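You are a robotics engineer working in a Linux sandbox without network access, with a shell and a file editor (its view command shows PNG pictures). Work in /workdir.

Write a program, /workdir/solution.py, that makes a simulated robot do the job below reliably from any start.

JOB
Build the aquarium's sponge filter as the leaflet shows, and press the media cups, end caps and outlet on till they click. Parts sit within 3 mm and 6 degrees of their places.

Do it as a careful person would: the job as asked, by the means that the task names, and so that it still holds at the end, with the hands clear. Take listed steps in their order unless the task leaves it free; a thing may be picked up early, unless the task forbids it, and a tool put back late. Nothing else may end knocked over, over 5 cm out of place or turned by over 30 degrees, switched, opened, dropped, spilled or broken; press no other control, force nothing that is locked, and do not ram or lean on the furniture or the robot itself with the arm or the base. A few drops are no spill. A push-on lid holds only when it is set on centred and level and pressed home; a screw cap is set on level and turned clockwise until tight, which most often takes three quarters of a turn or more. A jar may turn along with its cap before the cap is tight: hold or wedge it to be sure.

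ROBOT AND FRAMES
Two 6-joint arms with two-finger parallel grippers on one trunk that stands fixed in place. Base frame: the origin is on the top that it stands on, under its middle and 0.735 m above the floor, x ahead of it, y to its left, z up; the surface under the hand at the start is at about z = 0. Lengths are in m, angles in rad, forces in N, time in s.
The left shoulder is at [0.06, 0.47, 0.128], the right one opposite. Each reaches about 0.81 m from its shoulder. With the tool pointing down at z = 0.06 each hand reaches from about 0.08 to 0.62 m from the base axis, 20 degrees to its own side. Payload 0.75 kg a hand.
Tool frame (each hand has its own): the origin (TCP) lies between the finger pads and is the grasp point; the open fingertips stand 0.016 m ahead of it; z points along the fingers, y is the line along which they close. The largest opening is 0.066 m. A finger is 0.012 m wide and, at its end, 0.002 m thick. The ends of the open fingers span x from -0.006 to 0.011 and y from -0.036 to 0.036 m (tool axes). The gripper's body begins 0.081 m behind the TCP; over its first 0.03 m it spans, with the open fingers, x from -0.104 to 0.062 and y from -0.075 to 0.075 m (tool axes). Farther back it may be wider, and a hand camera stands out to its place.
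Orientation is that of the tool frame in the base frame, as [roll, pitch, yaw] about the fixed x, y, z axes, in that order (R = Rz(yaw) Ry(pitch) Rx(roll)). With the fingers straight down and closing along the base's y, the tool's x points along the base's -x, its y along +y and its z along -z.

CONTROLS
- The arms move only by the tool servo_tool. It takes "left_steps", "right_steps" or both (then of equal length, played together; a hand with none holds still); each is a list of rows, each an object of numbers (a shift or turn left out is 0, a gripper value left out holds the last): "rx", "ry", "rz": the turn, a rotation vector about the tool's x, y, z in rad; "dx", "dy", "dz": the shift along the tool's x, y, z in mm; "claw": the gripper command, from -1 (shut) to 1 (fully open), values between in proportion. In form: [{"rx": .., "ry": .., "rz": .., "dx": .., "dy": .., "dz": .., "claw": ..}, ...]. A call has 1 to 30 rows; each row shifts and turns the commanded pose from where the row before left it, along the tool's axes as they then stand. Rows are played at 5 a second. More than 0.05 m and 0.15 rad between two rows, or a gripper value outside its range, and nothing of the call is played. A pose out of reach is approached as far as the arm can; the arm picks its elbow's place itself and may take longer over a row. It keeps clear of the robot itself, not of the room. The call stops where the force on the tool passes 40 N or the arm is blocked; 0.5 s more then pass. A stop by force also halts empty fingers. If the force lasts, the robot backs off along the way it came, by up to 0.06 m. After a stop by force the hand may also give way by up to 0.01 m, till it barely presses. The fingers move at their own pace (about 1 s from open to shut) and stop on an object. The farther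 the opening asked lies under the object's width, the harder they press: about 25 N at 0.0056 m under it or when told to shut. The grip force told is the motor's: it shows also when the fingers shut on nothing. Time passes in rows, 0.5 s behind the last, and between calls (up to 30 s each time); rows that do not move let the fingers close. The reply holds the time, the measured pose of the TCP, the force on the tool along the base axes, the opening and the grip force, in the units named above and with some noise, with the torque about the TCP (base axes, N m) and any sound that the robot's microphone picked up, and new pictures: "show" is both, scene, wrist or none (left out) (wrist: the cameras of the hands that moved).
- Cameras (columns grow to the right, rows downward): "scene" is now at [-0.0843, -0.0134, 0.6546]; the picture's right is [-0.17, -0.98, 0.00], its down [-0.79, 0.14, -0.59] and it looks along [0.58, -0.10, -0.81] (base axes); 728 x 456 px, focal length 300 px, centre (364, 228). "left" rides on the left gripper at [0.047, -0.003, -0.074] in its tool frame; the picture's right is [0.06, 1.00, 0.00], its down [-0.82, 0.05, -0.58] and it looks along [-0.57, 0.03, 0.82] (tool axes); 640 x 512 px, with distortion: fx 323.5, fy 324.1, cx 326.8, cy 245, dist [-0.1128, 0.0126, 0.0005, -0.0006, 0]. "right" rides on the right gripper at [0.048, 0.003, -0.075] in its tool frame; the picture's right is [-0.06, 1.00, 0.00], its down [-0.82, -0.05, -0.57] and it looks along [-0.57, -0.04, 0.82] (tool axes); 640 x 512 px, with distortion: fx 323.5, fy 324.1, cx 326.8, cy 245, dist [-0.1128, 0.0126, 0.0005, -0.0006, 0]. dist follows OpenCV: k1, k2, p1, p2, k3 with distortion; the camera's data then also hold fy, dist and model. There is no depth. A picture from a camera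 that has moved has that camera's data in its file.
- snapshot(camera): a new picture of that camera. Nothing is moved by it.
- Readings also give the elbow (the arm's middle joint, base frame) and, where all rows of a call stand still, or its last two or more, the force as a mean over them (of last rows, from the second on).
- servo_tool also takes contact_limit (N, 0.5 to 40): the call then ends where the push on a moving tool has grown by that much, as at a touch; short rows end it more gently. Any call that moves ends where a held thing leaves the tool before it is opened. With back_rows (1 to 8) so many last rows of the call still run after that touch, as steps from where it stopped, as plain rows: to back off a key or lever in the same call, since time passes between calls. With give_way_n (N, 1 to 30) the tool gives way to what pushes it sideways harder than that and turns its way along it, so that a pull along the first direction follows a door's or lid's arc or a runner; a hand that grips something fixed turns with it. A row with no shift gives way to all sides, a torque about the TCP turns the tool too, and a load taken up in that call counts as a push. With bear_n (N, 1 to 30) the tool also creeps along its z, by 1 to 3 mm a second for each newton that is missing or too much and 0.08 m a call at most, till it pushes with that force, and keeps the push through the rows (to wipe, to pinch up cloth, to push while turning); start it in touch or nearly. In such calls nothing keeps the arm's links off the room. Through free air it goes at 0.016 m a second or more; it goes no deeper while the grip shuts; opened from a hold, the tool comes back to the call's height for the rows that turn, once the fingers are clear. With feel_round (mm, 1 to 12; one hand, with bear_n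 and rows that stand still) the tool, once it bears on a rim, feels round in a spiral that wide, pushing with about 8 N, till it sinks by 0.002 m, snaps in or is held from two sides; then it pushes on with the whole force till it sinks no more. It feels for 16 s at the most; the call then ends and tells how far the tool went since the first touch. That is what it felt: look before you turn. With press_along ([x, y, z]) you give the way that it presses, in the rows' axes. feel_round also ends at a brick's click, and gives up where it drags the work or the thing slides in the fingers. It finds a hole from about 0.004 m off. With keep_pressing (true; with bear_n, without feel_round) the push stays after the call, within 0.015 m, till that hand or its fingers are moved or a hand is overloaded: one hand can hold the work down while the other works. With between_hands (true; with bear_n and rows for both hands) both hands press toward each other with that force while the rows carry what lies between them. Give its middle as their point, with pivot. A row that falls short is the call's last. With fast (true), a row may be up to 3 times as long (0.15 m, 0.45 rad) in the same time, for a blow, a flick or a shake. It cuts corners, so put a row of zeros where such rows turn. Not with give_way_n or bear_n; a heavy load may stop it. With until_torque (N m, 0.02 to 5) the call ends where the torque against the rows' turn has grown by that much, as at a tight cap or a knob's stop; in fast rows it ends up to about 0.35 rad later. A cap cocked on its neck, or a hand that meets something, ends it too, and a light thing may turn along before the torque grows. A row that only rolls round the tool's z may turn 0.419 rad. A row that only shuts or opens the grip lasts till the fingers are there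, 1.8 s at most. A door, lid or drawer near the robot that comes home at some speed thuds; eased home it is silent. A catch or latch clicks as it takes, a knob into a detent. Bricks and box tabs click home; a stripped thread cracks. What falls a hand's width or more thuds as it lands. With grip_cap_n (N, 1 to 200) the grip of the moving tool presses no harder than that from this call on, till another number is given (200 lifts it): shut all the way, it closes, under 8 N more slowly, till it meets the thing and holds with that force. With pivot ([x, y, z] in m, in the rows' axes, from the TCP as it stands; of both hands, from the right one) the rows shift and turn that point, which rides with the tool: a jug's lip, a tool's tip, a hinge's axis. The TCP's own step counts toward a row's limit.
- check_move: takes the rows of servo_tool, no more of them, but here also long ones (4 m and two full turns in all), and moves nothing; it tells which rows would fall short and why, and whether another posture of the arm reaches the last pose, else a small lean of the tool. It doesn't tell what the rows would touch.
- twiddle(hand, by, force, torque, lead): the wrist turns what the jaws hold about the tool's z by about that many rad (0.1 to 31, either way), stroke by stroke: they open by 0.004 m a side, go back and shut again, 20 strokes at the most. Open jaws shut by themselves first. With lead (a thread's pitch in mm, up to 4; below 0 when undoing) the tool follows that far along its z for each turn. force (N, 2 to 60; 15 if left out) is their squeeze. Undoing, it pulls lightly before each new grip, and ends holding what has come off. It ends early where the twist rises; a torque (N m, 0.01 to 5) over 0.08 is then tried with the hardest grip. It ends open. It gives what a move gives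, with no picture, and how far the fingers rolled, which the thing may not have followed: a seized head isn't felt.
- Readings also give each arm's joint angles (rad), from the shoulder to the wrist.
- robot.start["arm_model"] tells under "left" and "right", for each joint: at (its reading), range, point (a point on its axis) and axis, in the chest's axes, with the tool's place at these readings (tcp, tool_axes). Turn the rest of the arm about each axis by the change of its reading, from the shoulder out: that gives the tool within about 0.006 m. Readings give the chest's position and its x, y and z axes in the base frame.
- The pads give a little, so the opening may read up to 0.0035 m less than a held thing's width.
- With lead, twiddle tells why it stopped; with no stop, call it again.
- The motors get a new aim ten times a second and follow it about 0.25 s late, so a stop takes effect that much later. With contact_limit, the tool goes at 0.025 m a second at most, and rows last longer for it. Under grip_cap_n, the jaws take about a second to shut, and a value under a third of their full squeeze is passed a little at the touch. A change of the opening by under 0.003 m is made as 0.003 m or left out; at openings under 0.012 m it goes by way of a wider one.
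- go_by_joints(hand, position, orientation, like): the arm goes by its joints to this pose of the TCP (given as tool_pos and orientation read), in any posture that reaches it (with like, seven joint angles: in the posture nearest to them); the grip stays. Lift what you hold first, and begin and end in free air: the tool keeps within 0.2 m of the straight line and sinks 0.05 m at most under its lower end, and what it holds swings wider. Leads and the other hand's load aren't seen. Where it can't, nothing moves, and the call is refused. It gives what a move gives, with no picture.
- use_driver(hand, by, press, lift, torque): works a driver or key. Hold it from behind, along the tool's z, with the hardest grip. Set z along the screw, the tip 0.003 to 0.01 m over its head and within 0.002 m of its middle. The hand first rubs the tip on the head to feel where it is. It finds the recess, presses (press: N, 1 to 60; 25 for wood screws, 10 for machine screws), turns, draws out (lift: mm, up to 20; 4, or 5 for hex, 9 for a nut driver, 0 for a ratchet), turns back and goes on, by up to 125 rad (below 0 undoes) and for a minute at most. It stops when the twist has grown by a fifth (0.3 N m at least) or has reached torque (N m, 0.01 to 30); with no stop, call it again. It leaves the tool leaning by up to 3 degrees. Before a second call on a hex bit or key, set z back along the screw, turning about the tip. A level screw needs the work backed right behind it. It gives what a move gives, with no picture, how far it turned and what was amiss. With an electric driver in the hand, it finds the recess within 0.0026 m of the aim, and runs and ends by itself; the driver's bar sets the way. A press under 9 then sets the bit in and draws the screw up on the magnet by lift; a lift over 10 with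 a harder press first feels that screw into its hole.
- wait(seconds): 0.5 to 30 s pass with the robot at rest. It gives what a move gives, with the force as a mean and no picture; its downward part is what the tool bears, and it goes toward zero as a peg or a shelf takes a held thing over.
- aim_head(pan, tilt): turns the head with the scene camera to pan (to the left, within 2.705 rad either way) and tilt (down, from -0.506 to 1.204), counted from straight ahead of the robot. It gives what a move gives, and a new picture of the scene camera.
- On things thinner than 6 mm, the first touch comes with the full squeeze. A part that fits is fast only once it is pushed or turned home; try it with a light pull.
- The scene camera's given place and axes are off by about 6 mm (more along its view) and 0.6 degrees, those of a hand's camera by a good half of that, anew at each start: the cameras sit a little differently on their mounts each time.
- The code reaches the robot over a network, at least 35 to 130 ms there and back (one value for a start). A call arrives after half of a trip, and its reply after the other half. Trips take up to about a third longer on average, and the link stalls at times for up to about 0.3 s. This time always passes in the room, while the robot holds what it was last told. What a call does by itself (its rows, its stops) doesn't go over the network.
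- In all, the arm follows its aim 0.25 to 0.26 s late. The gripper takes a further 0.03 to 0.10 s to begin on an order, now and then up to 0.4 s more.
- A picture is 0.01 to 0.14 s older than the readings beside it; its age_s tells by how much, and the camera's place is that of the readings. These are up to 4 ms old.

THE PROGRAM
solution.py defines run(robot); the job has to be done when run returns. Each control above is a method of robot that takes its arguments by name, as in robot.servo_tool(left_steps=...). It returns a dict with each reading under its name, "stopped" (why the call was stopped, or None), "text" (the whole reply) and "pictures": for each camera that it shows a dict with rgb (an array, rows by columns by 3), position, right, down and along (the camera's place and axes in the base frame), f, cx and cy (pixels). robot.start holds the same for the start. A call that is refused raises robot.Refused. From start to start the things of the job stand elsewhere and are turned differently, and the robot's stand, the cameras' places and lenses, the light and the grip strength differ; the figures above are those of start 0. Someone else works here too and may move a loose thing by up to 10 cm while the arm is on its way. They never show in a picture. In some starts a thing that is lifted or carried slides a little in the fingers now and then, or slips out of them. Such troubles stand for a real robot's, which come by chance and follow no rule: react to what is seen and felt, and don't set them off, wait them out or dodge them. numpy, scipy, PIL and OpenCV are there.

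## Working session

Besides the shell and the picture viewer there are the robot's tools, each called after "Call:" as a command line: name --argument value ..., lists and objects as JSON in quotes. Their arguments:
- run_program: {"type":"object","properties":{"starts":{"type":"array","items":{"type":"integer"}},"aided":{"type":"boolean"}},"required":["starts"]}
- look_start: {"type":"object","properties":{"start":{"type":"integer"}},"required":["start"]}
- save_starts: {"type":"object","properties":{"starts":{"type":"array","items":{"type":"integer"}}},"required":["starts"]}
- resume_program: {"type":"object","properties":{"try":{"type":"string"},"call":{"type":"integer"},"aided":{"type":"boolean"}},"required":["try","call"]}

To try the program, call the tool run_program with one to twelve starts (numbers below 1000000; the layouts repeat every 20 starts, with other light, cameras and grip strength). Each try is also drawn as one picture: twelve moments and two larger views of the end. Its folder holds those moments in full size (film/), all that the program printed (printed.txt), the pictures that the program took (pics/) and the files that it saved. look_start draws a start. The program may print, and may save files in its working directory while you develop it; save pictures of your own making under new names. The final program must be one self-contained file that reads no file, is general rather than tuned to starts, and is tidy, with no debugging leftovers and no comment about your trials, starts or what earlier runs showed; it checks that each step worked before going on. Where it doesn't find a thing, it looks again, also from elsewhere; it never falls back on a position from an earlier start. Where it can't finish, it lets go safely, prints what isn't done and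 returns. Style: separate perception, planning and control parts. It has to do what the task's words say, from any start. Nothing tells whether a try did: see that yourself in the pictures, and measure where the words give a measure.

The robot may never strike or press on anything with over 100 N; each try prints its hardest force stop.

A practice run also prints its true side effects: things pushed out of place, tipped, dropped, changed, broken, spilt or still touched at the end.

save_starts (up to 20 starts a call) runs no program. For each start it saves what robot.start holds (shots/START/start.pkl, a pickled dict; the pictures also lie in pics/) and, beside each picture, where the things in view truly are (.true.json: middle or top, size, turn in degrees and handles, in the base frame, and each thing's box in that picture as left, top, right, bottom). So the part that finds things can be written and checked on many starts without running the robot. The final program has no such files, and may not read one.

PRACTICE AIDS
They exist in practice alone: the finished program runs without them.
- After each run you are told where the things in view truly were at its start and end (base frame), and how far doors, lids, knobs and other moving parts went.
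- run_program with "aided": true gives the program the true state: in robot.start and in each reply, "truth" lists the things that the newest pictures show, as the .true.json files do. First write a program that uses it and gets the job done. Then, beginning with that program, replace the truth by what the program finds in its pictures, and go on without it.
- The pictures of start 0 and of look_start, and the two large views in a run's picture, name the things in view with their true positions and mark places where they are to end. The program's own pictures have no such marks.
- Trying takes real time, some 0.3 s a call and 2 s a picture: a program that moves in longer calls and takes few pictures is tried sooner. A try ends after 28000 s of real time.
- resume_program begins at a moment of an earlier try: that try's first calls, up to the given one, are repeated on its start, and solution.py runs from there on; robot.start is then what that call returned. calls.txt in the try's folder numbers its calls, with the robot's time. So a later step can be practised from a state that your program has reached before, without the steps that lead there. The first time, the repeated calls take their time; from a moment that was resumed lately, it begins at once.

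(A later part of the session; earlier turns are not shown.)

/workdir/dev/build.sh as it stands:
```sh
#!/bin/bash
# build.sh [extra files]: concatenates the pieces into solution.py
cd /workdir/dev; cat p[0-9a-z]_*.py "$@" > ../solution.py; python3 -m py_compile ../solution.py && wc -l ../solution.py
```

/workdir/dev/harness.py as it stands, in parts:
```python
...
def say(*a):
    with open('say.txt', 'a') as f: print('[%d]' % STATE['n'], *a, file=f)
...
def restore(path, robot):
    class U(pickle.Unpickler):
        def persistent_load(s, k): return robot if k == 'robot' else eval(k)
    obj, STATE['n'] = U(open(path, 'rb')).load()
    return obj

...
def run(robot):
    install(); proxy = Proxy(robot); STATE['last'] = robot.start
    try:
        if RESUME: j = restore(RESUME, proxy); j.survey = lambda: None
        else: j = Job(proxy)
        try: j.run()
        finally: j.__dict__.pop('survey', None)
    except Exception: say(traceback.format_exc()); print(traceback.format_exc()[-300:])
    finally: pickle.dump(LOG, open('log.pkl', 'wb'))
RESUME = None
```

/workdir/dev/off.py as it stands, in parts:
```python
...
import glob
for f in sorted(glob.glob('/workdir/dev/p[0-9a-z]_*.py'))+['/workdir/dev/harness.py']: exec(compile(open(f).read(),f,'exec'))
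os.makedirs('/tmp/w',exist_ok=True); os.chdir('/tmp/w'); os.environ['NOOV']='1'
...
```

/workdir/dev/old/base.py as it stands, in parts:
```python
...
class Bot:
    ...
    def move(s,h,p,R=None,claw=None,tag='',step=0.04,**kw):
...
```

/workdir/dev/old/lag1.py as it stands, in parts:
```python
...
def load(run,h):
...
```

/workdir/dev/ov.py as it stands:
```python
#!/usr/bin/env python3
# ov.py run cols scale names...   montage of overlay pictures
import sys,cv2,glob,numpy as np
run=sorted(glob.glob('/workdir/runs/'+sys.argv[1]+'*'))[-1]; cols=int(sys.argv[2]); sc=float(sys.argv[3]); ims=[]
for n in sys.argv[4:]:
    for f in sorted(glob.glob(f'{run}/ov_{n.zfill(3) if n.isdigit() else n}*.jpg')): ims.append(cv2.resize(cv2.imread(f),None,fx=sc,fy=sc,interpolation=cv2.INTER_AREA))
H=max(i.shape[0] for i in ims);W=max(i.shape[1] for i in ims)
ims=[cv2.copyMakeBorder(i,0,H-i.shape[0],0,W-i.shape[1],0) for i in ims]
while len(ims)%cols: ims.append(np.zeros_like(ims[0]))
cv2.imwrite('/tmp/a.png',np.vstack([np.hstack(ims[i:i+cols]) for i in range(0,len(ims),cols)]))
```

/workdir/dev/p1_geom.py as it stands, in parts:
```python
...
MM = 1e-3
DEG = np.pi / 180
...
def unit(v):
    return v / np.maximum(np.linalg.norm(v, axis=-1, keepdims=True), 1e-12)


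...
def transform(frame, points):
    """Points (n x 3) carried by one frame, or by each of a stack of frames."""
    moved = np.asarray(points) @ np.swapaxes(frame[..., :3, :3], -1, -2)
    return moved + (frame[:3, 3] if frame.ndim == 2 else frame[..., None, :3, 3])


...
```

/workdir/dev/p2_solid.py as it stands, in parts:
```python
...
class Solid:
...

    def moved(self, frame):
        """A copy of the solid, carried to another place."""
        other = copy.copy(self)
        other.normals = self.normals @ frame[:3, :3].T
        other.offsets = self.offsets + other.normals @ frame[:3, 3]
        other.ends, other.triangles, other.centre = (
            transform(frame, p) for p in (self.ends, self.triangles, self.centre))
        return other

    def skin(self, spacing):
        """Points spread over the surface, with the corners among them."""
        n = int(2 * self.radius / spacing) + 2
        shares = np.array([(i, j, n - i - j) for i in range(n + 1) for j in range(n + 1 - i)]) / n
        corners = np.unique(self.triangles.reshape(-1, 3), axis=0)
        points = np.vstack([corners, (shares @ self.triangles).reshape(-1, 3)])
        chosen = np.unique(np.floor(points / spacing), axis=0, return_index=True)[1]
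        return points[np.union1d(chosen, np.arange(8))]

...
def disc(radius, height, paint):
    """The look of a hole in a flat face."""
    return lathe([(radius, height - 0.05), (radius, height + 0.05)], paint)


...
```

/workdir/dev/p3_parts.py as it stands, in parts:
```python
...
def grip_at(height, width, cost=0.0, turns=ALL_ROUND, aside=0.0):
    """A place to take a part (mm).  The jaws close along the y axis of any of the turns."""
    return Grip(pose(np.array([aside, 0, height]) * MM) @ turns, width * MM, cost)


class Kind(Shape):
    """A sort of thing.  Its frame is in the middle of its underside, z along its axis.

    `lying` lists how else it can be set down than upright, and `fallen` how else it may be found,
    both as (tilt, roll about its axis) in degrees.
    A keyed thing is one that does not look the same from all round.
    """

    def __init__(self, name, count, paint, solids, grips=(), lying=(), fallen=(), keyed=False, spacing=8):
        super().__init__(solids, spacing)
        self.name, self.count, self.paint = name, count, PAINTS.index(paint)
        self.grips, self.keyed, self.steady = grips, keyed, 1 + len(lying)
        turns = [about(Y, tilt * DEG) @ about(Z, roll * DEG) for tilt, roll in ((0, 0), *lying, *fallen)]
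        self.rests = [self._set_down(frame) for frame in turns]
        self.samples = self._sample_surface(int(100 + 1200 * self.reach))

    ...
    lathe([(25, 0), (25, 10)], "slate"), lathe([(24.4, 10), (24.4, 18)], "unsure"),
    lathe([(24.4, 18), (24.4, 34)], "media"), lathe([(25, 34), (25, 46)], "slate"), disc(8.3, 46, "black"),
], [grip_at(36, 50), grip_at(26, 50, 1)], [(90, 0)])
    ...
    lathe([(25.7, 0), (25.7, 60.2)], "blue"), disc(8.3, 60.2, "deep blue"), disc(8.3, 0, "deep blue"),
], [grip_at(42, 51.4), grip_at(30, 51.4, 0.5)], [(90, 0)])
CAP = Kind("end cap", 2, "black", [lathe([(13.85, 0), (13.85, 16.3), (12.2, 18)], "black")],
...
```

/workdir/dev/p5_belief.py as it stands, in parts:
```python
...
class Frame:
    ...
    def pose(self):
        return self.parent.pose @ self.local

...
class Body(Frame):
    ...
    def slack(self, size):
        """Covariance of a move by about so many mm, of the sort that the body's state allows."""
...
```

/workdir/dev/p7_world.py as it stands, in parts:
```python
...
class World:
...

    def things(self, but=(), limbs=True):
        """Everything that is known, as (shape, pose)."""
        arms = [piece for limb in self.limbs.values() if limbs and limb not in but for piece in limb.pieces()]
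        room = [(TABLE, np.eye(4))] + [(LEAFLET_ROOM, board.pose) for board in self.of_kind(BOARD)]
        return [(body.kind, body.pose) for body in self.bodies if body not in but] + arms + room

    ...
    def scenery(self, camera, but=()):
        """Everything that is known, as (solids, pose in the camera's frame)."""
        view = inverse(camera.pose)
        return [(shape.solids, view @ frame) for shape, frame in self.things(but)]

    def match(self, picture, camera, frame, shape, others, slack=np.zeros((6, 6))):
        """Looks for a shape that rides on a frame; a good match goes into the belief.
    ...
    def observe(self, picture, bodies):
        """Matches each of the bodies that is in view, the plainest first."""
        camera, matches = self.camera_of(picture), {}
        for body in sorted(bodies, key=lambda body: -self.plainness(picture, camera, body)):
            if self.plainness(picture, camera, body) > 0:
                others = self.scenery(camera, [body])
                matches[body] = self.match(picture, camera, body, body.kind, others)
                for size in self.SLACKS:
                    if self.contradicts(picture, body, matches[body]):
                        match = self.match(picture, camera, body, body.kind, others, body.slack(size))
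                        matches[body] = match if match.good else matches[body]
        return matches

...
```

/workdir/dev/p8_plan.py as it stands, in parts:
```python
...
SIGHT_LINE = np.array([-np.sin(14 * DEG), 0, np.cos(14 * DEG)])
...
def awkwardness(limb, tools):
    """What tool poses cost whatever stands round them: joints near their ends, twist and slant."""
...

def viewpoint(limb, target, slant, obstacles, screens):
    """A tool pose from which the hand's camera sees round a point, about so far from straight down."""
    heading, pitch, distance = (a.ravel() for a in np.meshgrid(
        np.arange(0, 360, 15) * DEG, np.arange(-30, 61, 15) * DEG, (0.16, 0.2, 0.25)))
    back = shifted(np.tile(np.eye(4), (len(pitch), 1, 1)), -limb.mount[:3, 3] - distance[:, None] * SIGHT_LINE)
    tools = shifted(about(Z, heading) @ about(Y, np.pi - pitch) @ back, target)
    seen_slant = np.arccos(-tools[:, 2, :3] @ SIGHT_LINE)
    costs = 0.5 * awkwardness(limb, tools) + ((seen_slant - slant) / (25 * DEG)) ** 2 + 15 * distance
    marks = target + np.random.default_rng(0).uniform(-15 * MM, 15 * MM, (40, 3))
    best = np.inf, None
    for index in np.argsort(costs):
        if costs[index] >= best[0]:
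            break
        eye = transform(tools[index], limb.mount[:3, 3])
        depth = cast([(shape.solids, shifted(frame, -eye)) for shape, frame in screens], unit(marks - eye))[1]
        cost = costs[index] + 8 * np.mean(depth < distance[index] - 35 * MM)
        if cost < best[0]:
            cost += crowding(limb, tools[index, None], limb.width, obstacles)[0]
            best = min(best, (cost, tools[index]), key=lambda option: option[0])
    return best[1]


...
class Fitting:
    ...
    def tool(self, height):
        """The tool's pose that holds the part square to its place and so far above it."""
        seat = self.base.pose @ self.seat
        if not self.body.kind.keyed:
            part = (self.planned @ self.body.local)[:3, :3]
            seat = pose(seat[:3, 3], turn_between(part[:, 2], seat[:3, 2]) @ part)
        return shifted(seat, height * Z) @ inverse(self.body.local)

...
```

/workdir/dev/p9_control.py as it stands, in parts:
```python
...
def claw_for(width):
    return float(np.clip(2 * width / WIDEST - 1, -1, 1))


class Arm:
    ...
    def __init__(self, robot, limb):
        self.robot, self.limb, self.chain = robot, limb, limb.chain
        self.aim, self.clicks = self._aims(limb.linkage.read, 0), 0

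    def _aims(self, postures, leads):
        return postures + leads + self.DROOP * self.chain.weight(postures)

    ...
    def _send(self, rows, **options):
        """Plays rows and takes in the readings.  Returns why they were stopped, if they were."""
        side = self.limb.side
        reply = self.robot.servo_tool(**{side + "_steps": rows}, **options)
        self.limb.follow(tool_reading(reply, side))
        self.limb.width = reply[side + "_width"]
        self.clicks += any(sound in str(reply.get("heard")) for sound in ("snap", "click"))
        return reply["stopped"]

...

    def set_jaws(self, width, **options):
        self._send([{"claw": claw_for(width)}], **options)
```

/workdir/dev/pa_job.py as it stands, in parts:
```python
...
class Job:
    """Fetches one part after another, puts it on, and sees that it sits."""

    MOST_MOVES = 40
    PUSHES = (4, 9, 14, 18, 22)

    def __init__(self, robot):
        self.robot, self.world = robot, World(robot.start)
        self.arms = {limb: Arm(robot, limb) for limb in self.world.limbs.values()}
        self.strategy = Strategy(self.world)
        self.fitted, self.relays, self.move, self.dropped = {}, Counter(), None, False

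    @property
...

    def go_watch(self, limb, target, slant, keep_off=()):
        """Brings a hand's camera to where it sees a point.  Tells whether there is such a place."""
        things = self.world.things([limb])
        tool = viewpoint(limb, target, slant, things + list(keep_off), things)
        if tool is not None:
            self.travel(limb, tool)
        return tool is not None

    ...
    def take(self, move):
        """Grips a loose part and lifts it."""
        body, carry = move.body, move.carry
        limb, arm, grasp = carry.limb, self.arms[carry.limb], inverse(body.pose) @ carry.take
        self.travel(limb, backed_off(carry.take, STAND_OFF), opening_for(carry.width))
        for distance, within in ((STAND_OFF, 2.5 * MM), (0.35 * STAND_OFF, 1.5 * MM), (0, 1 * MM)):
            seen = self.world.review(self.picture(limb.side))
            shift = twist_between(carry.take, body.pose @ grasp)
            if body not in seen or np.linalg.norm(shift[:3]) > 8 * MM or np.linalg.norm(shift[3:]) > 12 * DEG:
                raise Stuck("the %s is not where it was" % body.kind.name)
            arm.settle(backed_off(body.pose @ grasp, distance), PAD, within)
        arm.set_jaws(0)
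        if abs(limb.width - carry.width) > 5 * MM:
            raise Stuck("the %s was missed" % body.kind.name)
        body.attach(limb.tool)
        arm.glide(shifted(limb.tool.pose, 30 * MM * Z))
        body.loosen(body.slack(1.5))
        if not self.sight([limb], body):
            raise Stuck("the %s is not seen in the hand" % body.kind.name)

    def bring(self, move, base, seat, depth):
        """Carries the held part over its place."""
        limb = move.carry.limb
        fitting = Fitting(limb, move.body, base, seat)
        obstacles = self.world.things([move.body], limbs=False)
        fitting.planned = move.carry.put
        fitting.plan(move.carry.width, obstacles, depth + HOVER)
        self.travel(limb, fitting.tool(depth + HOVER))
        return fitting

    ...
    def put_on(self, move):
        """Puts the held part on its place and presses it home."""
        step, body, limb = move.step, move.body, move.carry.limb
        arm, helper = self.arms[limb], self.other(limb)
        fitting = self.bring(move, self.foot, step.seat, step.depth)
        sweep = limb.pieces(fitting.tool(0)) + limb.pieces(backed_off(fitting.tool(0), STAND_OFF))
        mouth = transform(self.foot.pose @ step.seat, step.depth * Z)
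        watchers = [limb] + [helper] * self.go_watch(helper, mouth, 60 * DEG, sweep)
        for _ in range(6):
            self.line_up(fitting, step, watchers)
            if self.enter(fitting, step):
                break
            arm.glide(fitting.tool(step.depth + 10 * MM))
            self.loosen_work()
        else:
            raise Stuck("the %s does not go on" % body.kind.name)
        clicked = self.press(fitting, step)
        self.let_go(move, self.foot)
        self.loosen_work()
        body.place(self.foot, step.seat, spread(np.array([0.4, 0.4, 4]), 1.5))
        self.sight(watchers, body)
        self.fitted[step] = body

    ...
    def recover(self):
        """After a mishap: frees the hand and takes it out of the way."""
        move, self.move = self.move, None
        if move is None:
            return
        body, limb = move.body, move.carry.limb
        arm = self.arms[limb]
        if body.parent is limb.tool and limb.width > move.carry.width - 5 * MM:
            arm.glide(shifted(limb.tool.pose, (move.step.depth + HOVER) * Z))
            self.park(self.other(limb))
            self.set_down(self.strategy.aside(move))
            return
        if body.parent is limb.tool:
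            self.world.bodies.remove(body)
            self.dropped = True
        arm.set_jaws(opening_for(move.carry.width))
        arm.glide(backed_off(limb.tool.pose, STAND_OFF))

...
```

```bash
cd /workdir && grep -v '\] *found' runs/013_start0/say.txt | cut -c1-210 | sed -n 171,215p; python3 dev/ov.py 013_start0 2 0.8 81 82 59 87
```

```text
[227]   see right 
[227] TAKE stra right cost 0.4 slants 29 30 w 15  strainer [336, 55, 111] t0; strainer [416, -150, 52] t0
[229]   see right foot:0.85/119/6.0 bloc:0.89/123/5.4
[230]   see right foot:0.85/120/5.8
[232]   see right foot:0.83/110/5.4 stra:0.83/122/4.2
[236]    jaws 0 -> 0.0146 24.7
[238]   see right stra:1.00/161/1.2
[238]   in hand [-1.9 -0.8 -2.   0.6 -1.5 -0.1] strainer [336, 55, 111] t0; strainer [416, -150, 79] t0
[241]   see right tube:0.85/185/4.4 cup:0.94/40/1.9 stra:0.84/157/1.0
[242]   see left tube:0.87/345/1.9 stra:0.98/269/1.8 cup:0.84/118/1.8 cup:0.97/87/1.3 stra:0.78/142/1.5
[242]    sight True [ 3.6  3.4 34.6 -1.  -2.3  0. ] sd [0.51 0.49 0.37 0.43 0.45 2.69] strainer [336, 55, 111] t0; strainer [340, -71, 145] t2; foot [336, -9, 26] t0
[243]      glide  [ 0.1 -1.3 19.   0.3  0.1  0. ] F [-2.8, -4.8, 0.3] w 0.0146
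[244]   see right tube:0.85/166/3.1 cup:1.00/10/0.5 stra:0.99/154/2.0
[245]   see left tube:0.86/347/1.6 stra:0.94/261/1.3 cup:0.90/98/1.1 cup:0.82/105/1.2 stra:0.85/135/2.3
[245]    sight True [ 0.4  0.3 19.2 -0.   0.8  0. ] sd [0.4  0.39 0.29 0.29 0.3  1.19] strainer [336, 55, 111] t0; strainer [337, -73, 129] t1; foot [336, -9, 26] t0
[246]      glide  [-0.2 -1.  14.3  0.1  0.1  0. ] F [7.1, 6.9, 0.8] w 0.0146
[247]      glide  [ 0.2 -0.3 15.4 -0.   0.1  0. ] F [-4.5, -5.9, -2.8] w 0.0146
[248]      glide  [-0.8 -0.   2.5  0.1  0.   0. ] F [1.2, 1.8, 4.5] w 0.0146
[249]      lean 4 [-0.8 -0.4  0.7 -0.2  0.1  0. ] F [-0.1, 0.4, 10.6] w 0.0146
[250]      lean 9 [-0.6 -0.8  0.5 -0.5  0.4  0. ] F [0.0, 1.4, 16.8] w 0.0146
[251]      lean 14 [-0.4 -1.4  0.5 -0.9  0.8  0. ] F [0.7, 4.3, 19.2] w 0.0146
[252]      lean 0 [-0.4 -1.4  0.6 -1.   0.9  0. ] F [0.1, 2.2, -2.7] w 0.0146
[253]    jaws 29 -> 0.0286 0.0
[255]   see right tube:0.89/148/2.8 cup:1.00/20/0.5 stra:0.84/101/0.9
[256]   see left tube:0.90/332/3.8 stra:0.93/262/0.9 cup:0.85/103/1.0 cup:0.88/78/1.0 stra:0.96/137/1.9
[256]    sight True [-0.3  0.1  0.5 -0.2  0.3  0. ] sd [0.22 0.22 0.31 0.15 0.15 1.38] strainer [335, 55, 111] t0; strainer [336, -73, 111] t0; foot [336, -9, 26] t0
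[256] ADVANCE 5 t 651.9 cpu 184
[259]   see scene 
[261]   see left !foot:0.94/87/7.8
[261] TAKE spon left cost 0.2 slants 30 30 w 51  sponge [346, 266, 39] t0; sponge [386, -336, 39] t0
[263]   see left 
[265]   see left 
[267]   see left 
[269]    jaws 0 -> 0.0308 21.9
[269] RECOVER the sponge was missed sponge [345, 266, 39] t0; sponge [386, -336, 39] t0
[270]    jaws 64 -> 0.0645 0.1
[271] ADVANCE 5 t 692.3 cpu 193
[273]   see scene 
[275]   see left !foot:0.91/98/7.9
[275] TAKE spon left cost 0.2 slants 30 30 w 51  sponge [346, 266, 39] t0; sponge [386, -336, 39] t0
[277]   see left 
[278]   see left 
[280]   see left 
[282]    jaws 0 -> 0.0308 21.8
[282] RECOVER the sponge was missed sponge [345, 266, 39] t0; sponge [386, -336, 39] t0
```

View /tmp/a.png

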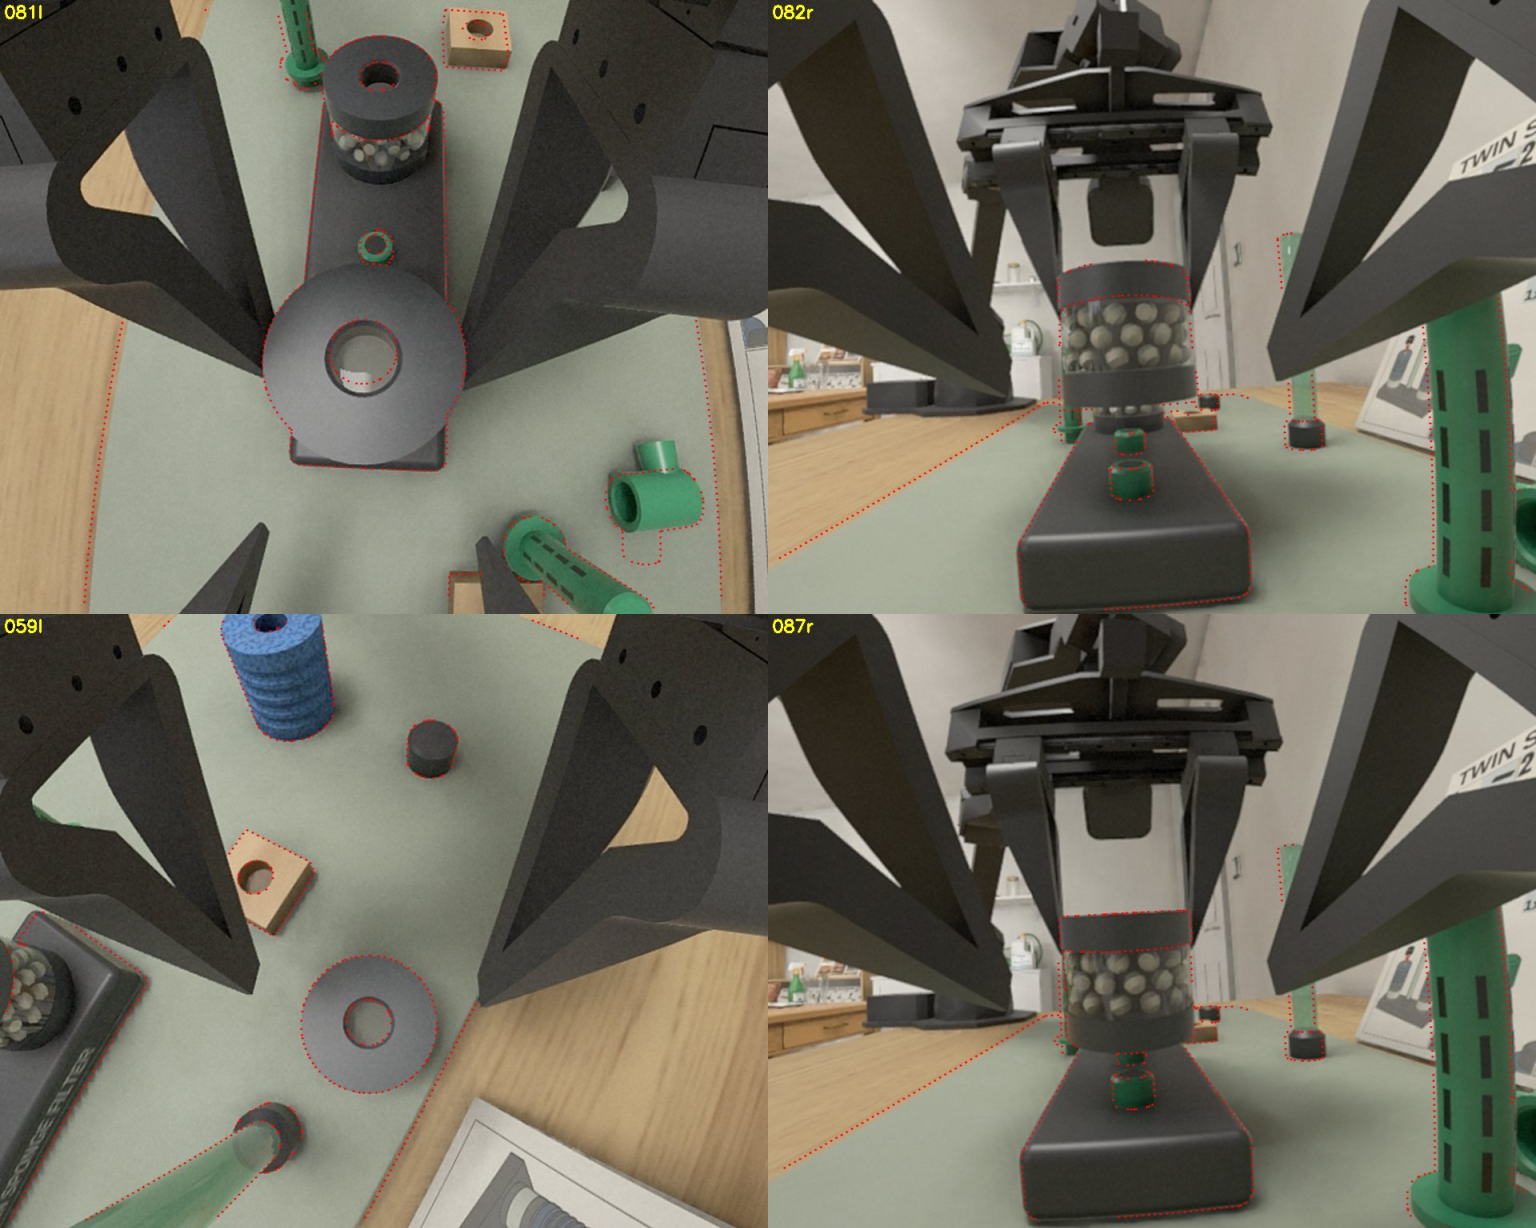

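```bash
cd /workdir/dev && rm -rf .git; cat > ed.py <<'EOF'
def sub(f, a, b, n=1):
    f='/workdir/dev/'+f
    s=open(f).read(); assert s.count(a)>=1, (f,a); open(f,'w').write(s.replace(a,b) if n==0 else s.replace(a,b,n))
def between(f, a, b, new):
    f='/workdir/dev/'+f
    s=open(f).read(); i=s.index(a); j=s.index(b,i) if b else len(s); open(f,'w').write(s[:i]+new+s[j:])
EOF
cat > res.sh <<'EOF'
#!/bin/bash
# res.sh run call : build for resuming
cd /workdir/dev; f=$(ls /workdir/runs/$1*/ck_adv_$2.pkl); echo "RESUME = '$f'" > /tmp/resume.py; ./build.sh harness.py /tmp/resume.py
EOF
cat > lg.sh <<'EOF'
#!/bin/bash
# lg.sh run [from to]: the log, shortened
f=$(ls -d /workdir/runs/$1* | tail -1)/say.txt
awk -v a=${2:-0} -v b=${3:-99999} '/^\[[0-9]+\]/{n=substr($1,2)+0} n>=a&&n<=b' $f | grep -v '\] *found' | grep -v 'see [a-z]* $' | cut -c1-${W:-190}
EOF
chmod +x res.sh lg.sh; python3 - <<'EOF'
from ed import *
sub('p3_parts.py','disc(8.3, 46, "black")','disc(8.3, 46, "unsure")')
sub('p3_parts.py','keyed=False, spacing=8):','keyed=False, give=1.3, spacing=8):')
sub('p3_parts.py','self.grips, self.keyed, self.steady = grips, keyed, 1 + len(lying)','self.grips, self.keyed, self.steady, self.give = grips, keyed, 1 + len(lying), give * MM')
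sub('p3_parts.py','grip_at(30, 51.4, 0.5)], [(90, 0)])','grip_at(30, 51.4, 0.5)], [(90, 0)], give=11.5)')
sub('p3_parts.py','''    A keyed thing is one that does not look the same from all round.
''','''    A keyed thing is one that does not look the same from all round.
    `give` is by how many mm the jaws close in on it.
''')
sub('p8_plan.py','''def viewpoint(limb, target, slant, obstacles, screens):
    """A tool pose from which the hand's camera sees round a point, about so far from straight down."""''','''def viewpoint(limb, target, slant, obstacles, screens, across=np.zeros(3)):
    """A tool pose from which the hand's camera sees round a point.

    It looks about `slant` from straight down, and rather not along the direction `across`.
    """''')
sub('p8_plan.py','''    seen_slant = np.arccos(-tools[:, 2, :3] @ SIGHT_LINE)
    costs = 0.5 * awkwardness(limb, tools) + ((seen_slant - slant) / (25 * DEG)) ** 2 + 15 * distance
''','''    looks = tools[:, :3, :3] @ SIGHT_LINE
    costs = (0.5 * awkwardness(limb, tools) + ((np.arccos(-looks[:, 2]) - slant) / (25 * DEG)) ** 2
             + 15 * distance + 3 * (unit(looks * (1, 1, 0)) @ across) ** 2)
''')
sub('pa_job.py','def go_watch(self, limb, target, slant, keep_off=()):','def go_watch(self, limb, target, slant, keep_off=(), across=np.zeros(3)):')
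sub('pa_job.py','things + list(keep_off), things)','things + list(keep_off), things, across)')
sub('pa_job.py','self.go_watch(helper, mouth, 60 * DEG, sweep)','self.go_watch(helper, mouth, 60 * DEG, sweep, np.cross(limb.tool.pose[:3, 1], Z))')
sub('pa_job.py','''        arm.set_jaws(0)
        if abs(limb.width - carry.width) > 5 * MM:
''','''        arm.set_jaws(carry.width - self.SQUEEZE)
        if not self.holds(move):
''')
sub('pa_job.py','''    def bring(self''','''    def holds(self, move):
        """Whether the jaws press on something as wide as the part."""
        limb = move.carry.limb
        return self.arms[limb].squeeze > 4 and abs(limb.width + move.body.kind.give - move.carry.width) < 4 * MM

    def bring(self''')
sub('pa_job.py','body.parent is limb.tool and limb.width > move.carry.width - 5 * MM','body.parent is limb.tool and self.holds(move)')
sub('pa_job.py','    PUSHES =','    SQUEEZE = 14 * MM\n    PUSHES =')
sub('p9_control.py','self.aim, self.clicks = self._aims(limb.linkage.read, 0), 0','self.aim, self.clicks, self.squeeze = self._aims(limb.linkage.read, 0), 0, 0.0')
sub('p9_control.py','self.limb.width = reply[side + "_width"]','self.limb.width, self.squeeze = reply[side + "_width"], reply[side + "_grip_force"]')
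sub('harness.py','''        if RESUME: j = restore(RESUME, proxy); j.survey = lambda: None
''','''        if RESUME: j = restore(RESUME, proxy); j.survey = lambda: None; j.MOST_MOVES = 10
''')
EOF
./res.sh 013_start0 256
```

```text
1979 ../solution.py
```

Call:
resume_program --try "013_start0" --call 256 --aided true

```text
start 0: the program ran to its end; ended at 1084 s after 205 calls; force stops 0; side effects: none; picture: runs/014_start0/film.png
truly, at the start (base frame, m): strainer middle [0.288, 0.119, 0.052], turned -114.0 degrees; filter sponge middle [0.346, 0.266, 0.039], turned -109.0 degrees; strainer middle [0.416, -0.15, 0.052], turned 152.0 degrees; filter sponge middle [0.386, -0.336, 0.039], turned 97.0 degrees; lift tube middle [0.469, 0.055, 0.089], turned -90.0 degrees; media cup middle [0.486, 0.121, 0.032], turned 167.0 degrees; end cap middle [0.44, 0.271, 0.018], turned 98.0 degrees; media cup middle [0.301, -0.163, 0.032], turned -56.0 degrees; end cap middle [0.293, -0.323, 0.018], turned -134.0 degrees; outlet middle [0.476, -0.123, 0.021], turned 94.0 degrees; weighted filter foot middle [0.34, -0.015, 0.026], turned -90.0 degrees; work board middle [0.362, -0.015, 0.012], turned -90.0 degrees; leaflet middle [0.643, -0.093, 0.133], turned -89.0 degrees
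truly, at the end (base frame, m): strainer middle [0.335, 0.055, 0.111], turned 105.0 degrees; filter sponge middle [0.283, 0.225, 0.039], turned -81.0 degrees; strainer middle [0.336, -0.073, 0.111], turned 86.0 degrees; filter sponge middle [0.386, -0.336, 0.039], turned 97.0 degrees; lift tube middle [0.336, -0.009, 0.113], turned -58.0 degrees; media cup middle [0.336, -0.073, 0.056], turned 141.0 degrees; end cap middle [0.44, 0.271, 0.018], turned 98.0 degrees; media cup middle [0.335, 0.055, 0.056], turned -55.0 degrees; end cap middle [0.293, -0.323, 0.018], turned -134.0 degrees; outlet middle [0.253, -0.215, 0.021], turned 60.0 degrees; weighted filter foot middle [0.336, -0.009, 0.026], turned -89.0 degrees; work board middle [0.362, -0.015, 0.012], turned -90.0 degrees
the sponge is not seen in the hand
the sponge was missed
the sponge was missed
the sponge is not seen in the hand
the sponge is not seen in the hand
the sponge is not seen in the hand
the sponge is not seen in the hand
the sponge is not seen in the hand
the left arm stopped in row 1 (left hand): the held thing left the tool; the commanded pose is now the measured one
the left arm stopped in row 5 (left hand): the held thing left the tool; the commanded pose is now the measured one
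```

```bash
cd /workdir; dev/lg.sh 014 | head -70; ls runs/014_start0 | grep ov_ | tr '\n' ' '
```

```text
[256] ADVANCE 5 t 0 cpu 1
[261]   see left foot:0.80/83/5.9
[261] TAKE spon left cost 0.2 slants 30 30 w 51  sponge [346, 266, 39] t0; sponge [386, -336, 39] t0
[270]    << servo_tool stopped in row 1 (left hand): the held thing left the tool; the commanded pose is now the measured one []
[270]    jaws 37 -> 0.0397 5.5
[272]   see left !spon:0.29/302/1.1
[272] RECOVER the sponge is not seen in the hand sponge [344, 267, 65] t1; sponge [386, -336, 39] t0
[275]   see left !spon:0.28/302/1.5
[276]      glide  [-1.  -0.9  5.8 -0.   0.3  0. ] F [1.8, -1.5, 4.1] w 0.0386
[277]      glide  [-1.1 -1.4 -0.2  0.   0.5  0. ] F [-0.2, 0.8, 9.4] w 0.0386
[278]      lean 0 [-1.3 -1.6 -0.1  0.   0.5  0. ] F [2.4, -1.3, 1.3] w 0.0386
[279]    jaws 64 -> 0.0648 0.0
[280] ADVANCE 5 t 707.8 cpu 10
[284]   see left spon:0.95/270/4.2
[284] TAKE spon left cost 0.2 slants 30 30 w 51  sponge [281, 223, 39] t0; sponge [386, -336, 39] t0
[291]    << servo_tool stopped in row 1 (left hand): the held thing left the tool; the commanded pose is now the measured one []
[291]    jaws 37 -> 0.0383 3.4
[291] RECOVER the sponge was missed sponge [280, 224, 39] t0; sponge [386, -336, 39] t0
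[292]    jaws 64 -> 0.0645 0.0
[293] ADVANCE 5 t 737.5 cpu 18
[297] TAKE spon left cost 0.2 slants 30 30 w 51  sponge [280, 223, 39] t0; sponge [386, -336, 39] t0
[304]    << servo_tool stopped in row 1 (left hand): the held thing left the tool; the commanded pose is now the measured one []
[304]    jaws 37 -> 0.0356 0.7
[304] RECOVER the sponge was missed sponge [280, 224, 39] t0; sponge [386, -336, 39] t0
[305]    jaws 64 -> 0.0645 0.0
[306] ADVANCE 5 t 766.0 cpu 25
[310] TAKE spon left cost 0.2 slants 30 30 w 51  sponge [280, 224, 39] t0; sponge [386, -336, 39] t0
[317]    << servo_tool stopped in row 1 (left hand): the held thing left the tool; the commanded pose is now the measured one []
[317]    jaws 37 -> 0.0394 4.8
[319]   see left !spon:0.28/307/1.5
[319] RECOVER the sponge is not seen in the hand sponge [281, 223, 74] t1; sponge [386, -336, 39] t0
[322]   see left !spon:0.28/305/1.6
[323]      glide  [ 1.1  0.   6.2 -0.1  0.1  0. ] F [1.5, -3.0, 4.7] w 0.0389
[324]      glide  [ 0.   0.3 -0.1  0.3 -0.1  0. ] F [2.8, -0.3, 9.6] w 0.0389
[325]      lean 0 [ 0.2  0.4  0.2  0.1 -0.3  0. ] F [-0.7, 1.9, -0.9] w 0.0389
[326]    jaws 64 -> 0.0648 0.0
[327] ADVANCE 5 t 809.8 cpu 34
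[331] TAKE spon left cost 0.2 slants 30 30 w 51  sponge [282, 225, 39] t0; sponge [386, -336, 39] t0
[340]    << servo_tool stopped in row 1 (left hand): the held thing left the tool; the commanded pose is now the measured one []
[340]    jaws 37 -> 0.0397 5.3
[342]   see left !spon:0.28/300/1.3
[342] RECOVER the sponge is not seen in the hand sponge [280, 226, 65] t1; sponge [386, -336, 39] t0
[345]   see left !spon:0.29/301/1.3
[346]      glide  [-0.5 -1.4  5.1 -0.2  0.3  0. ] F [1.4, -1.1, 2.4] w 0.0386
[347]      glide  [ 0.  -2.3  0.2 -0.2  0.5  0. ] F [0.7, -0.1, 9.6] w 0.0386
[348]      lean 0 [ 0.  -2.4  0.1 -0.3  0.4  0. ] F [-0.8, 1.1, -0.1] w 0.0386
[349]    jaws 64 -> 0.0648 0.1
[350] ADVANCE 5 t 855.5 cpu 42
[354] TAKE spon left cost 0.2 slants 30 30 w 51  sponge [282, 221, 39] t0; sponge [386, -336, 39] t0
[362]    << servo_tool stopped in row 1 (left hand): the held thing left the tool; the commanded pose is now the measured one []
[362]    jaws 37 -> 0.0394 5.3
[364]   see left !spon:0.29/299/2.1
[364] RECOVER the sponge is not seen in the hand sponge [281, 223, 68] t1; sponge [386, -336, 39] t0
[367]   see left !spon:0.30/301/2.7
[368]      glide  [-0.7  1.9  4.2  0.4 -0.1  0. ] F [0.2, -0.4, 3.2] w 0.0386
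[369]      glide  [-0.1  0.4  5.5  0.1 -0.1  0. ] F [1.1, -1.2, -5.6] w 0.0386
[370]      glide  [ 0.1 -0.3 -0.9 -0.1  0.4  0. ] F [1.3, 0.1, 9.9] w 0.0386
[371]      lean 0 [ 0.1 -0.3 -1.  -0.1  0.4  0. ] F [1.0, -0.3, -0.6] w 0.0386
[372]    jaws 64 -> 0.0645 0.1
[373] ADVANCE 5 t 901.6 cpu 50
[377] TAKE spon left cost 0.2 slants 30 30 w 51  sponge [282, 225, 39] t0; sponge [386, -336, 39] t0
[384]    << servo_tool stopped in row 1 (left hand): the held thing left the tool; the commanded pose is now the measured one []
[384]    jaws 37 -> 0.0394 4.2
[386]   see left !spon:0.27/299/1.5
[386] RECOVER the sponge is not seen in the hand sponge [282, 224, 72] t0; sponge [386, -336, 39] t0
[389]   see left !spon:0.26/303/1.9
[390]      glide  [-0.2 -0.5  4.2  0.  -0.1  0. ] F [1.4, -1.2, 3.9] w 0.0386
[391]      glide  [-0.4 -0.3 -0.   0.2 -0.1  0. ] F [1.2, -1.5, 10.5] w 0.0386
[392]      lean 0 [-0.4 -0.3  0.1  0.2 -0.1  0. ] F [-1.8, 2.4, -1.2] w 0.0386
[393]    jaws 64 -> 0.0645 0.1
ov_259s.jpg ov_261l.jpg ov_263l.jpg ov_265l.jpg ov_267l.jpg ov_272l.jpg ov_275l.jpg ov_282s.jpg ov_284l.jpg ov_286l.jpg ov_287l.jpg ov_289l.jpg ov_295s.jpg ov_297l.jpg ov_299l.jpg ov_300l.jpg ov_302l.jpg ov_308s.jpg ov_310l.jpg ov_312l.jpg ov_313l.jpg ov_315l.jpg ov_319l.jpg ov_322l.jpg ov_329s.jpg ov_331l.jpg ov_333l.jpg ov_334l.jpg ov_336l.jpg ov_342l.jpg ov_345l.jpg ov_352s.jpg ov_354l.jpg ov_356l.jpg ov_357l.jpg ov_359l.jpg ov_364l.jpg ov_367l.jpg ov_375s.jpg ov_377l.jpg ov_379l.jpg ov_380l.jpg ov_382l.jpg ov_386l.jpg ov_389l.jpg ov_396s.jpg ov_398l.jpg ov_400l.jpg ov_401l.jpg ov_403l.jpg ov_407l.jpg ov_410l.jpg ov_417s.jpg ov_419l.jpg ov_421l.jpg ov_422l.jpg ov_424l.jpg ov_432l.jpg ov_439s.jpg ov_441l.jpg ov_443l.jpg ov_444l.jpg ov_447l.jpg ov_453l.jpg ov_461s.jpg 
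```

```bash
cd /workdir && dev/lg.sh 014 410 470 | grep -v ADVANCE; python3 dev/ov.py 014 2 0.8 267 272; python3 - <<'EOF'
import pickle
L=pickle.load(open('/workdir/runs/014_start0/log.pkl','rb'))
for n in (269,270,271,290,291,304):
    name,k,o=L[n-257]; print(n,name,str(k)[:60],o['time_s'] if 'time_s' in o else '',o.get('left_width'),o.get('left_grip_force'))
EOF
```

```text
[410]   see left !spon:0.27/302/2.9
[411]      glide  [ 0.5  0.1  4.1 -0.2  0.1  0. ] F [1.4, -1.7, 4.2] w 0.0386
[412]      glide  [ 0.5 -0.1 -0.9 -0.2  0.1  0. ] F [-1.5, 1.4, 9.1] w 0.0386
[413]      lean 0 [ 0.5 -0.1 -0.9 -0.2  0.1  0. ] F [-0.9, 1.2, 0.7] w 0.0386
[414]    jaws 64 -> 0.0645 0.0
[419] TAKE spon left cost 0.2 slants 30 30 w 51  sponge [282, 225, 39] t0; sponge [386, -336, 39] t0
[428]    jaws 37 -> 0.0375 7.4
[429]    << servo_tool stopped in row 1 (left hand): the held thing left the tool; the commanded pose is now the measured one []
[429] RECOVER the left arm stopped in row 1 (left hand): the held thing left the tool; the commanded pose is now the measured one sponge [282, 224, 40] t0; sponge [386, -336, 39] t0
[432]   see left !spon:0.27/300/2.0
[433]      glide  [ 0.2 -0.1  5.5  0.   0.   0. ] F [2.0, -1.5, 4.7] w 0.0389
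[434]      glide  [-0.1  0.  -0.2  0.  -0.1  0. ] F [1.8, -0.3, 10.8] w 0.0389
[435]      lean 0 [-0.6  0.5  0.2  0.2 -0.2  0. ] F [-4.5, 4.5, -0.8] w 0.0386
[436]    jaws 64 -> 0.0648 0.1
[441] TAKE spon left cost 0.2 slants 30 30 w 51  sponge [281, 224, 39] t0; sponge [386, -336, 39] t0
[449]    jaws 37 -> 0.0413 8.1
[450]    << servo_tool stopped in row 5 (left hand): the held thing left the tool; the commanded pose is now the measured one []
[450] RECOVER the left arm stopped in row 5 (left hand): the held thing left the tool; the commanded pose is now the measured one sponge [281, 224, 47] t0; sponge [386, -336, 39] t0
[453]   see left !spon:0.14/300/3.0
[454]      glide  [ 0.7 -0.4 11.2 -0.6  0.5  0. ] F [3.5, -1.6, 10.7] w 0.0383
[455]      glide  [-0.4  0.1  6.2  0.5 -0.3  0. ] F [-4.5, 5.7, 8.9] w 0.0383
[456]      glide  [-0.7  0.4 -3.4  0.2 -0.   0. ] F [4.7, -3.5, 9.5] w 0.0386
[457]      lean 0 [-0.8  0.5 -3.7  0.2 -0.   0. ] F [-0.8, 0.8, 3.2] w 0.0383
[458]    jaws 64 -> 0.0643 0.1
269 servo_tool {'left_steps': [{'dx': 0.07321233233209545, 'dy': -0.5252144 686.9 0.0659 0.0
270 servo_tool {'left_steps': [{'claw': 0.1333333333333333}]} 689.2 0.0397 5.5
271 servo_tool {'left_steps': [{'dx': 1.0605600498475414, 'dy': -1.59411972 691.0 0.0386 6.3
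290 servo_tool {'left_steps': [{'dx': -0.11022736438139058, 'dy': -0.260848 731.4 0.0648 0.0
291 servo_tool {'left_steps': [{'claw': 0.1333333333333333}]} 733.9 0.0383 3.4
304 servo_tool {'left_steps': [{'claw': 0.1333333333333333}]} 762.2 0.0356 0.7
```

View /tmp/a.png

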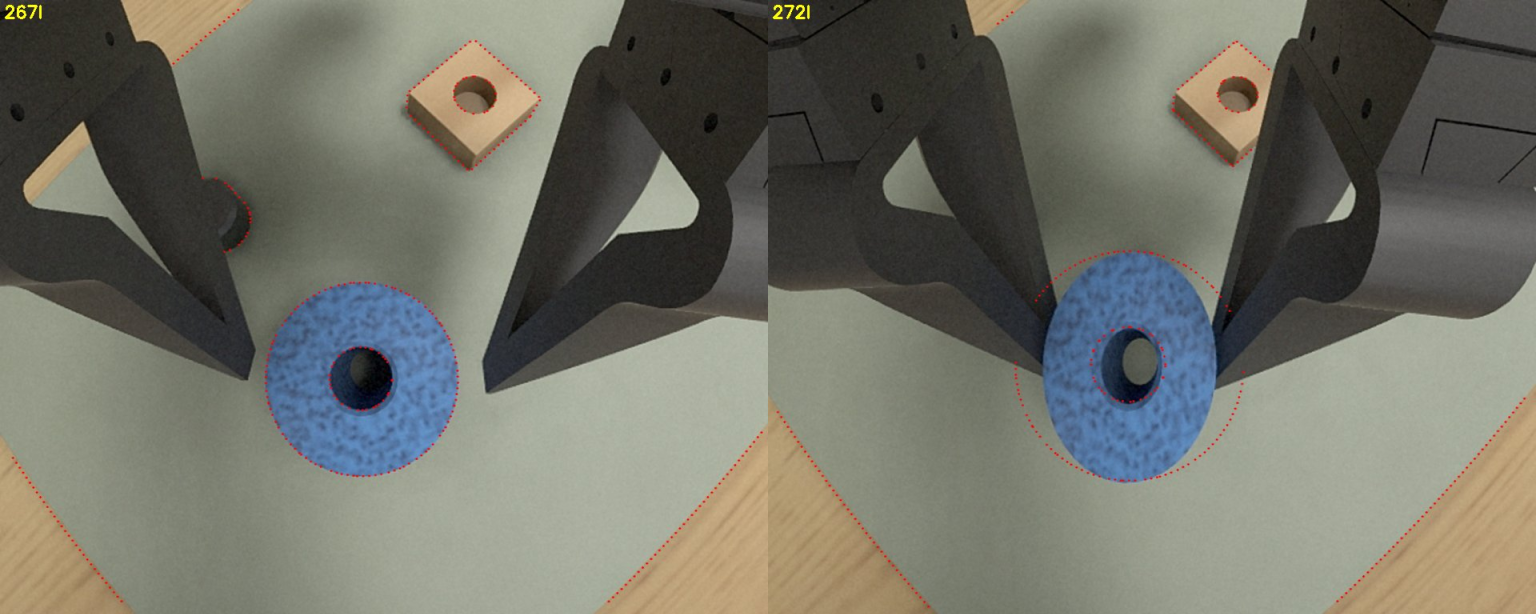

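```bash
cd /workdir/dev && python3 - <<'EOF'
from ed import *
between('p2_solid.py','    def moved(self, frame):','    def skin','''    def moved(self, frame):
        """A copy of the solid, carried to another place; the frame may also squash it."""
        other = copy.copy(self)
        other.ends, other.triangles, other.centre = (
            transform(frame, p) for p in (self.ends, self.triangles, self.centre))
        other.normals = unit(self.normals @ np.linalg.inv(frame[:3, :3]))
        other.offsets = (transform(frame, self.normals * self.offsets[:, None]) * other.normals).sum(1)
        return other

''')
sub('p3_parts.py','keyed=False, give=1.3, spacing=8):','keyed=False, soft=False, spacing=8):')
sub('p3_parts.py','self.grips, self.keyed, self.steady, self.give = grips, keyed, 1 + len(lying), give * MM','self.grips, self.keyed, self.soft, self.steady = grips, keyed, soft, 1 + len(lying)')
sub('p3_parts.py',', give=11.5)',', soft=True)')
sub('p3_parts.py','''does not look the same from all round.
    `give` is by how many mm the jaws close in on it.
''','''does not look the same from all round; a soft one squashes in a grip.
''')
sub('p7_world.py','''    def things(self''','''    def shape_of(self, body):
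        """A body's shape as it is now: a soft one is squashed to the jaws' opening."""
        for limb in self.limbs.values():
            if body.kind.soft and body.parent is limb.tool:
                across, loss = body.local[1, :3], max(0, 1 - limb.width / body.kind.grips[0].width)
                shape = copy.copy(body.kind)
                squash = pose(rotation=np.eye(3) - loss * np.outer(across, across))
                shape.solids = [solid.moved(squash) for solid in shape.solids]
                return shape
        return body.kind

    def things(self''')
sub('p7_world.py','return [(body.kind, body.pose) for body in self.bodies if body not in but]','return [(self.shape_of(body), body.pose) for body in self.bodies if body not in but]')
sub('p7_world.py','''                others = self.scenery(camera, [body])
                matches[body] = self.match(picture, camera, body, body.kind, others)''','''                shape, others = self.shape_of(body), self.scenery(camera, [body])
                matches[body] = self.match(picture, camera, body, shape, others)''')
sub('p7_world.py','body, body.kind, others, body.slack(size))','body, shape, others, body.slack(size))')
sub('pa_job.py','arm.set_jaws(carry.width - self.SQUEEZE)','arm.grip(self.SOFT_GRIP if body.kind.soft else self.FIRM_GRIP)')
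sub('pa_job.py','    SQUEEZE = 14 * MM\n','    SOFT_GRIP, FIRM_GRIP = 4, 200\n')
between('pa_job.py','        limb = move.carry.limb\n        return self.arms[limb].squeeze','\n    def bring','''        give = move.carry.width - move.carry.limb.width
        return -3 * MM < give < (22 if move.body.kind.soft else 5) * MM
''')
sub('p9_control.py','self.aim, self.clicks, self.squeeze = self._aims(limb.linkage.read, 0), 0, 0.0','self.aim, self.clicks = self._aims(limb.linkage.read, 0), 0')
sub('p9_control.py','self.limb.width, self.squeeze = reply[side + "_width"], reply[side + "_grip_force"]','self.limb.width = reply[side + "_width"]')
between('p9_control.py','    def set_jaws',None,'''    def set_jaws(self, width, **options):
        if self._send([{"claw": claw_for(width)}], **options):
            self.aim = self.limb.linkage.read

    def grip(self, force):
        """Shuts the jaws, and waits till they have come to rest."""
        for _ in range(4):
            before = self.limb.width
            self.set_jaws(0, grip_cap_n=force)
            if abs(self.limb.width - before) < 1 * MM:
                break
''')
sub('harness.py','j.MOST_MOVES = 10','j.MOST_MOVES = 6')
EOF
./res.sh 013_start0 256
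```

```text
1998 ../solution.py
```

Call:
resume_program --try "013_start0" --call 256 --aided true

```text
start 0: the program ran to its end; ended at 1063 s after 206 calls; force stops 0; side effects: none; picture: runs/015_start0/film.png
truly, at the start (base frame, m): strainer middle [0.288, 0.119, 0.052], turned -114.0 degrees; filter sponge middle [0.346, 0.266, 0.039], turned -109.0 degrees; strainer middle [0.416, -0.15, 0.052], turned 152.0 degrees; filter sponge middle [0.386, -0.336, 0.039], turned 97.0 degrees; lift tube middle [0.469, 0.055, 0.089], turned -90.0 degrees; media cup middle [0.486, 0.121, 0.032], turned 167.0 degrees; end cap middle [0.44, 0.271, 0.018], turned 98.0 degrees; media cup middle [0.301, -0.163, 0.032], turned -56.0 degrees; end cap middle [0.293, -0.323, 0.018], turned -134.0 degrees; outlet middle [0.476, -0.123, 0.021], turned 94.0 degrees; weighted filter foot middle [0.34, -0.015, 0.026], turned -90.0 degrees; work board middle [0.362, -0.015, 0.012], turned -90.0 degrees; leaflet middle [0.643, -0.093, 0.133], turned -89.0 degrees
truly, at the end (base frame, m): filter sponge middle [0.334, 0.055, 0.113], turned 28.0 degrees; strainer middle [0.336, -0.073, 0.111], turned 89.0 degrees; filter sponge middle [0.336, -0.072, 0.113], turned -33.0 degrees; lift tube middle [0.335, -0.009, 0.113], turned -58.0 degrees; media cup middle [0.336, -0.073, 0.056], turned 141.0 degrees; end cap middle [0.335, 0.055, 0.152], turned -59.0 degrees; media cup middle [0.335, 0.055, 0.056], turned -55.0 degrees; end cap middle [0.344, -0.314, 0.018], turned 156.0 degrees; outlet middle [0.253, -0.215, 0.021], turned 60.0 degrees; weighted filter foot middle [0.336, -0.009, 0.026], turned -89.0 degrees; work board middle [0.362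, -0.015, 0.012], turned -90.0 degrees
no free way for the left arm
no free way for the left arm
no free way for the left arm
```

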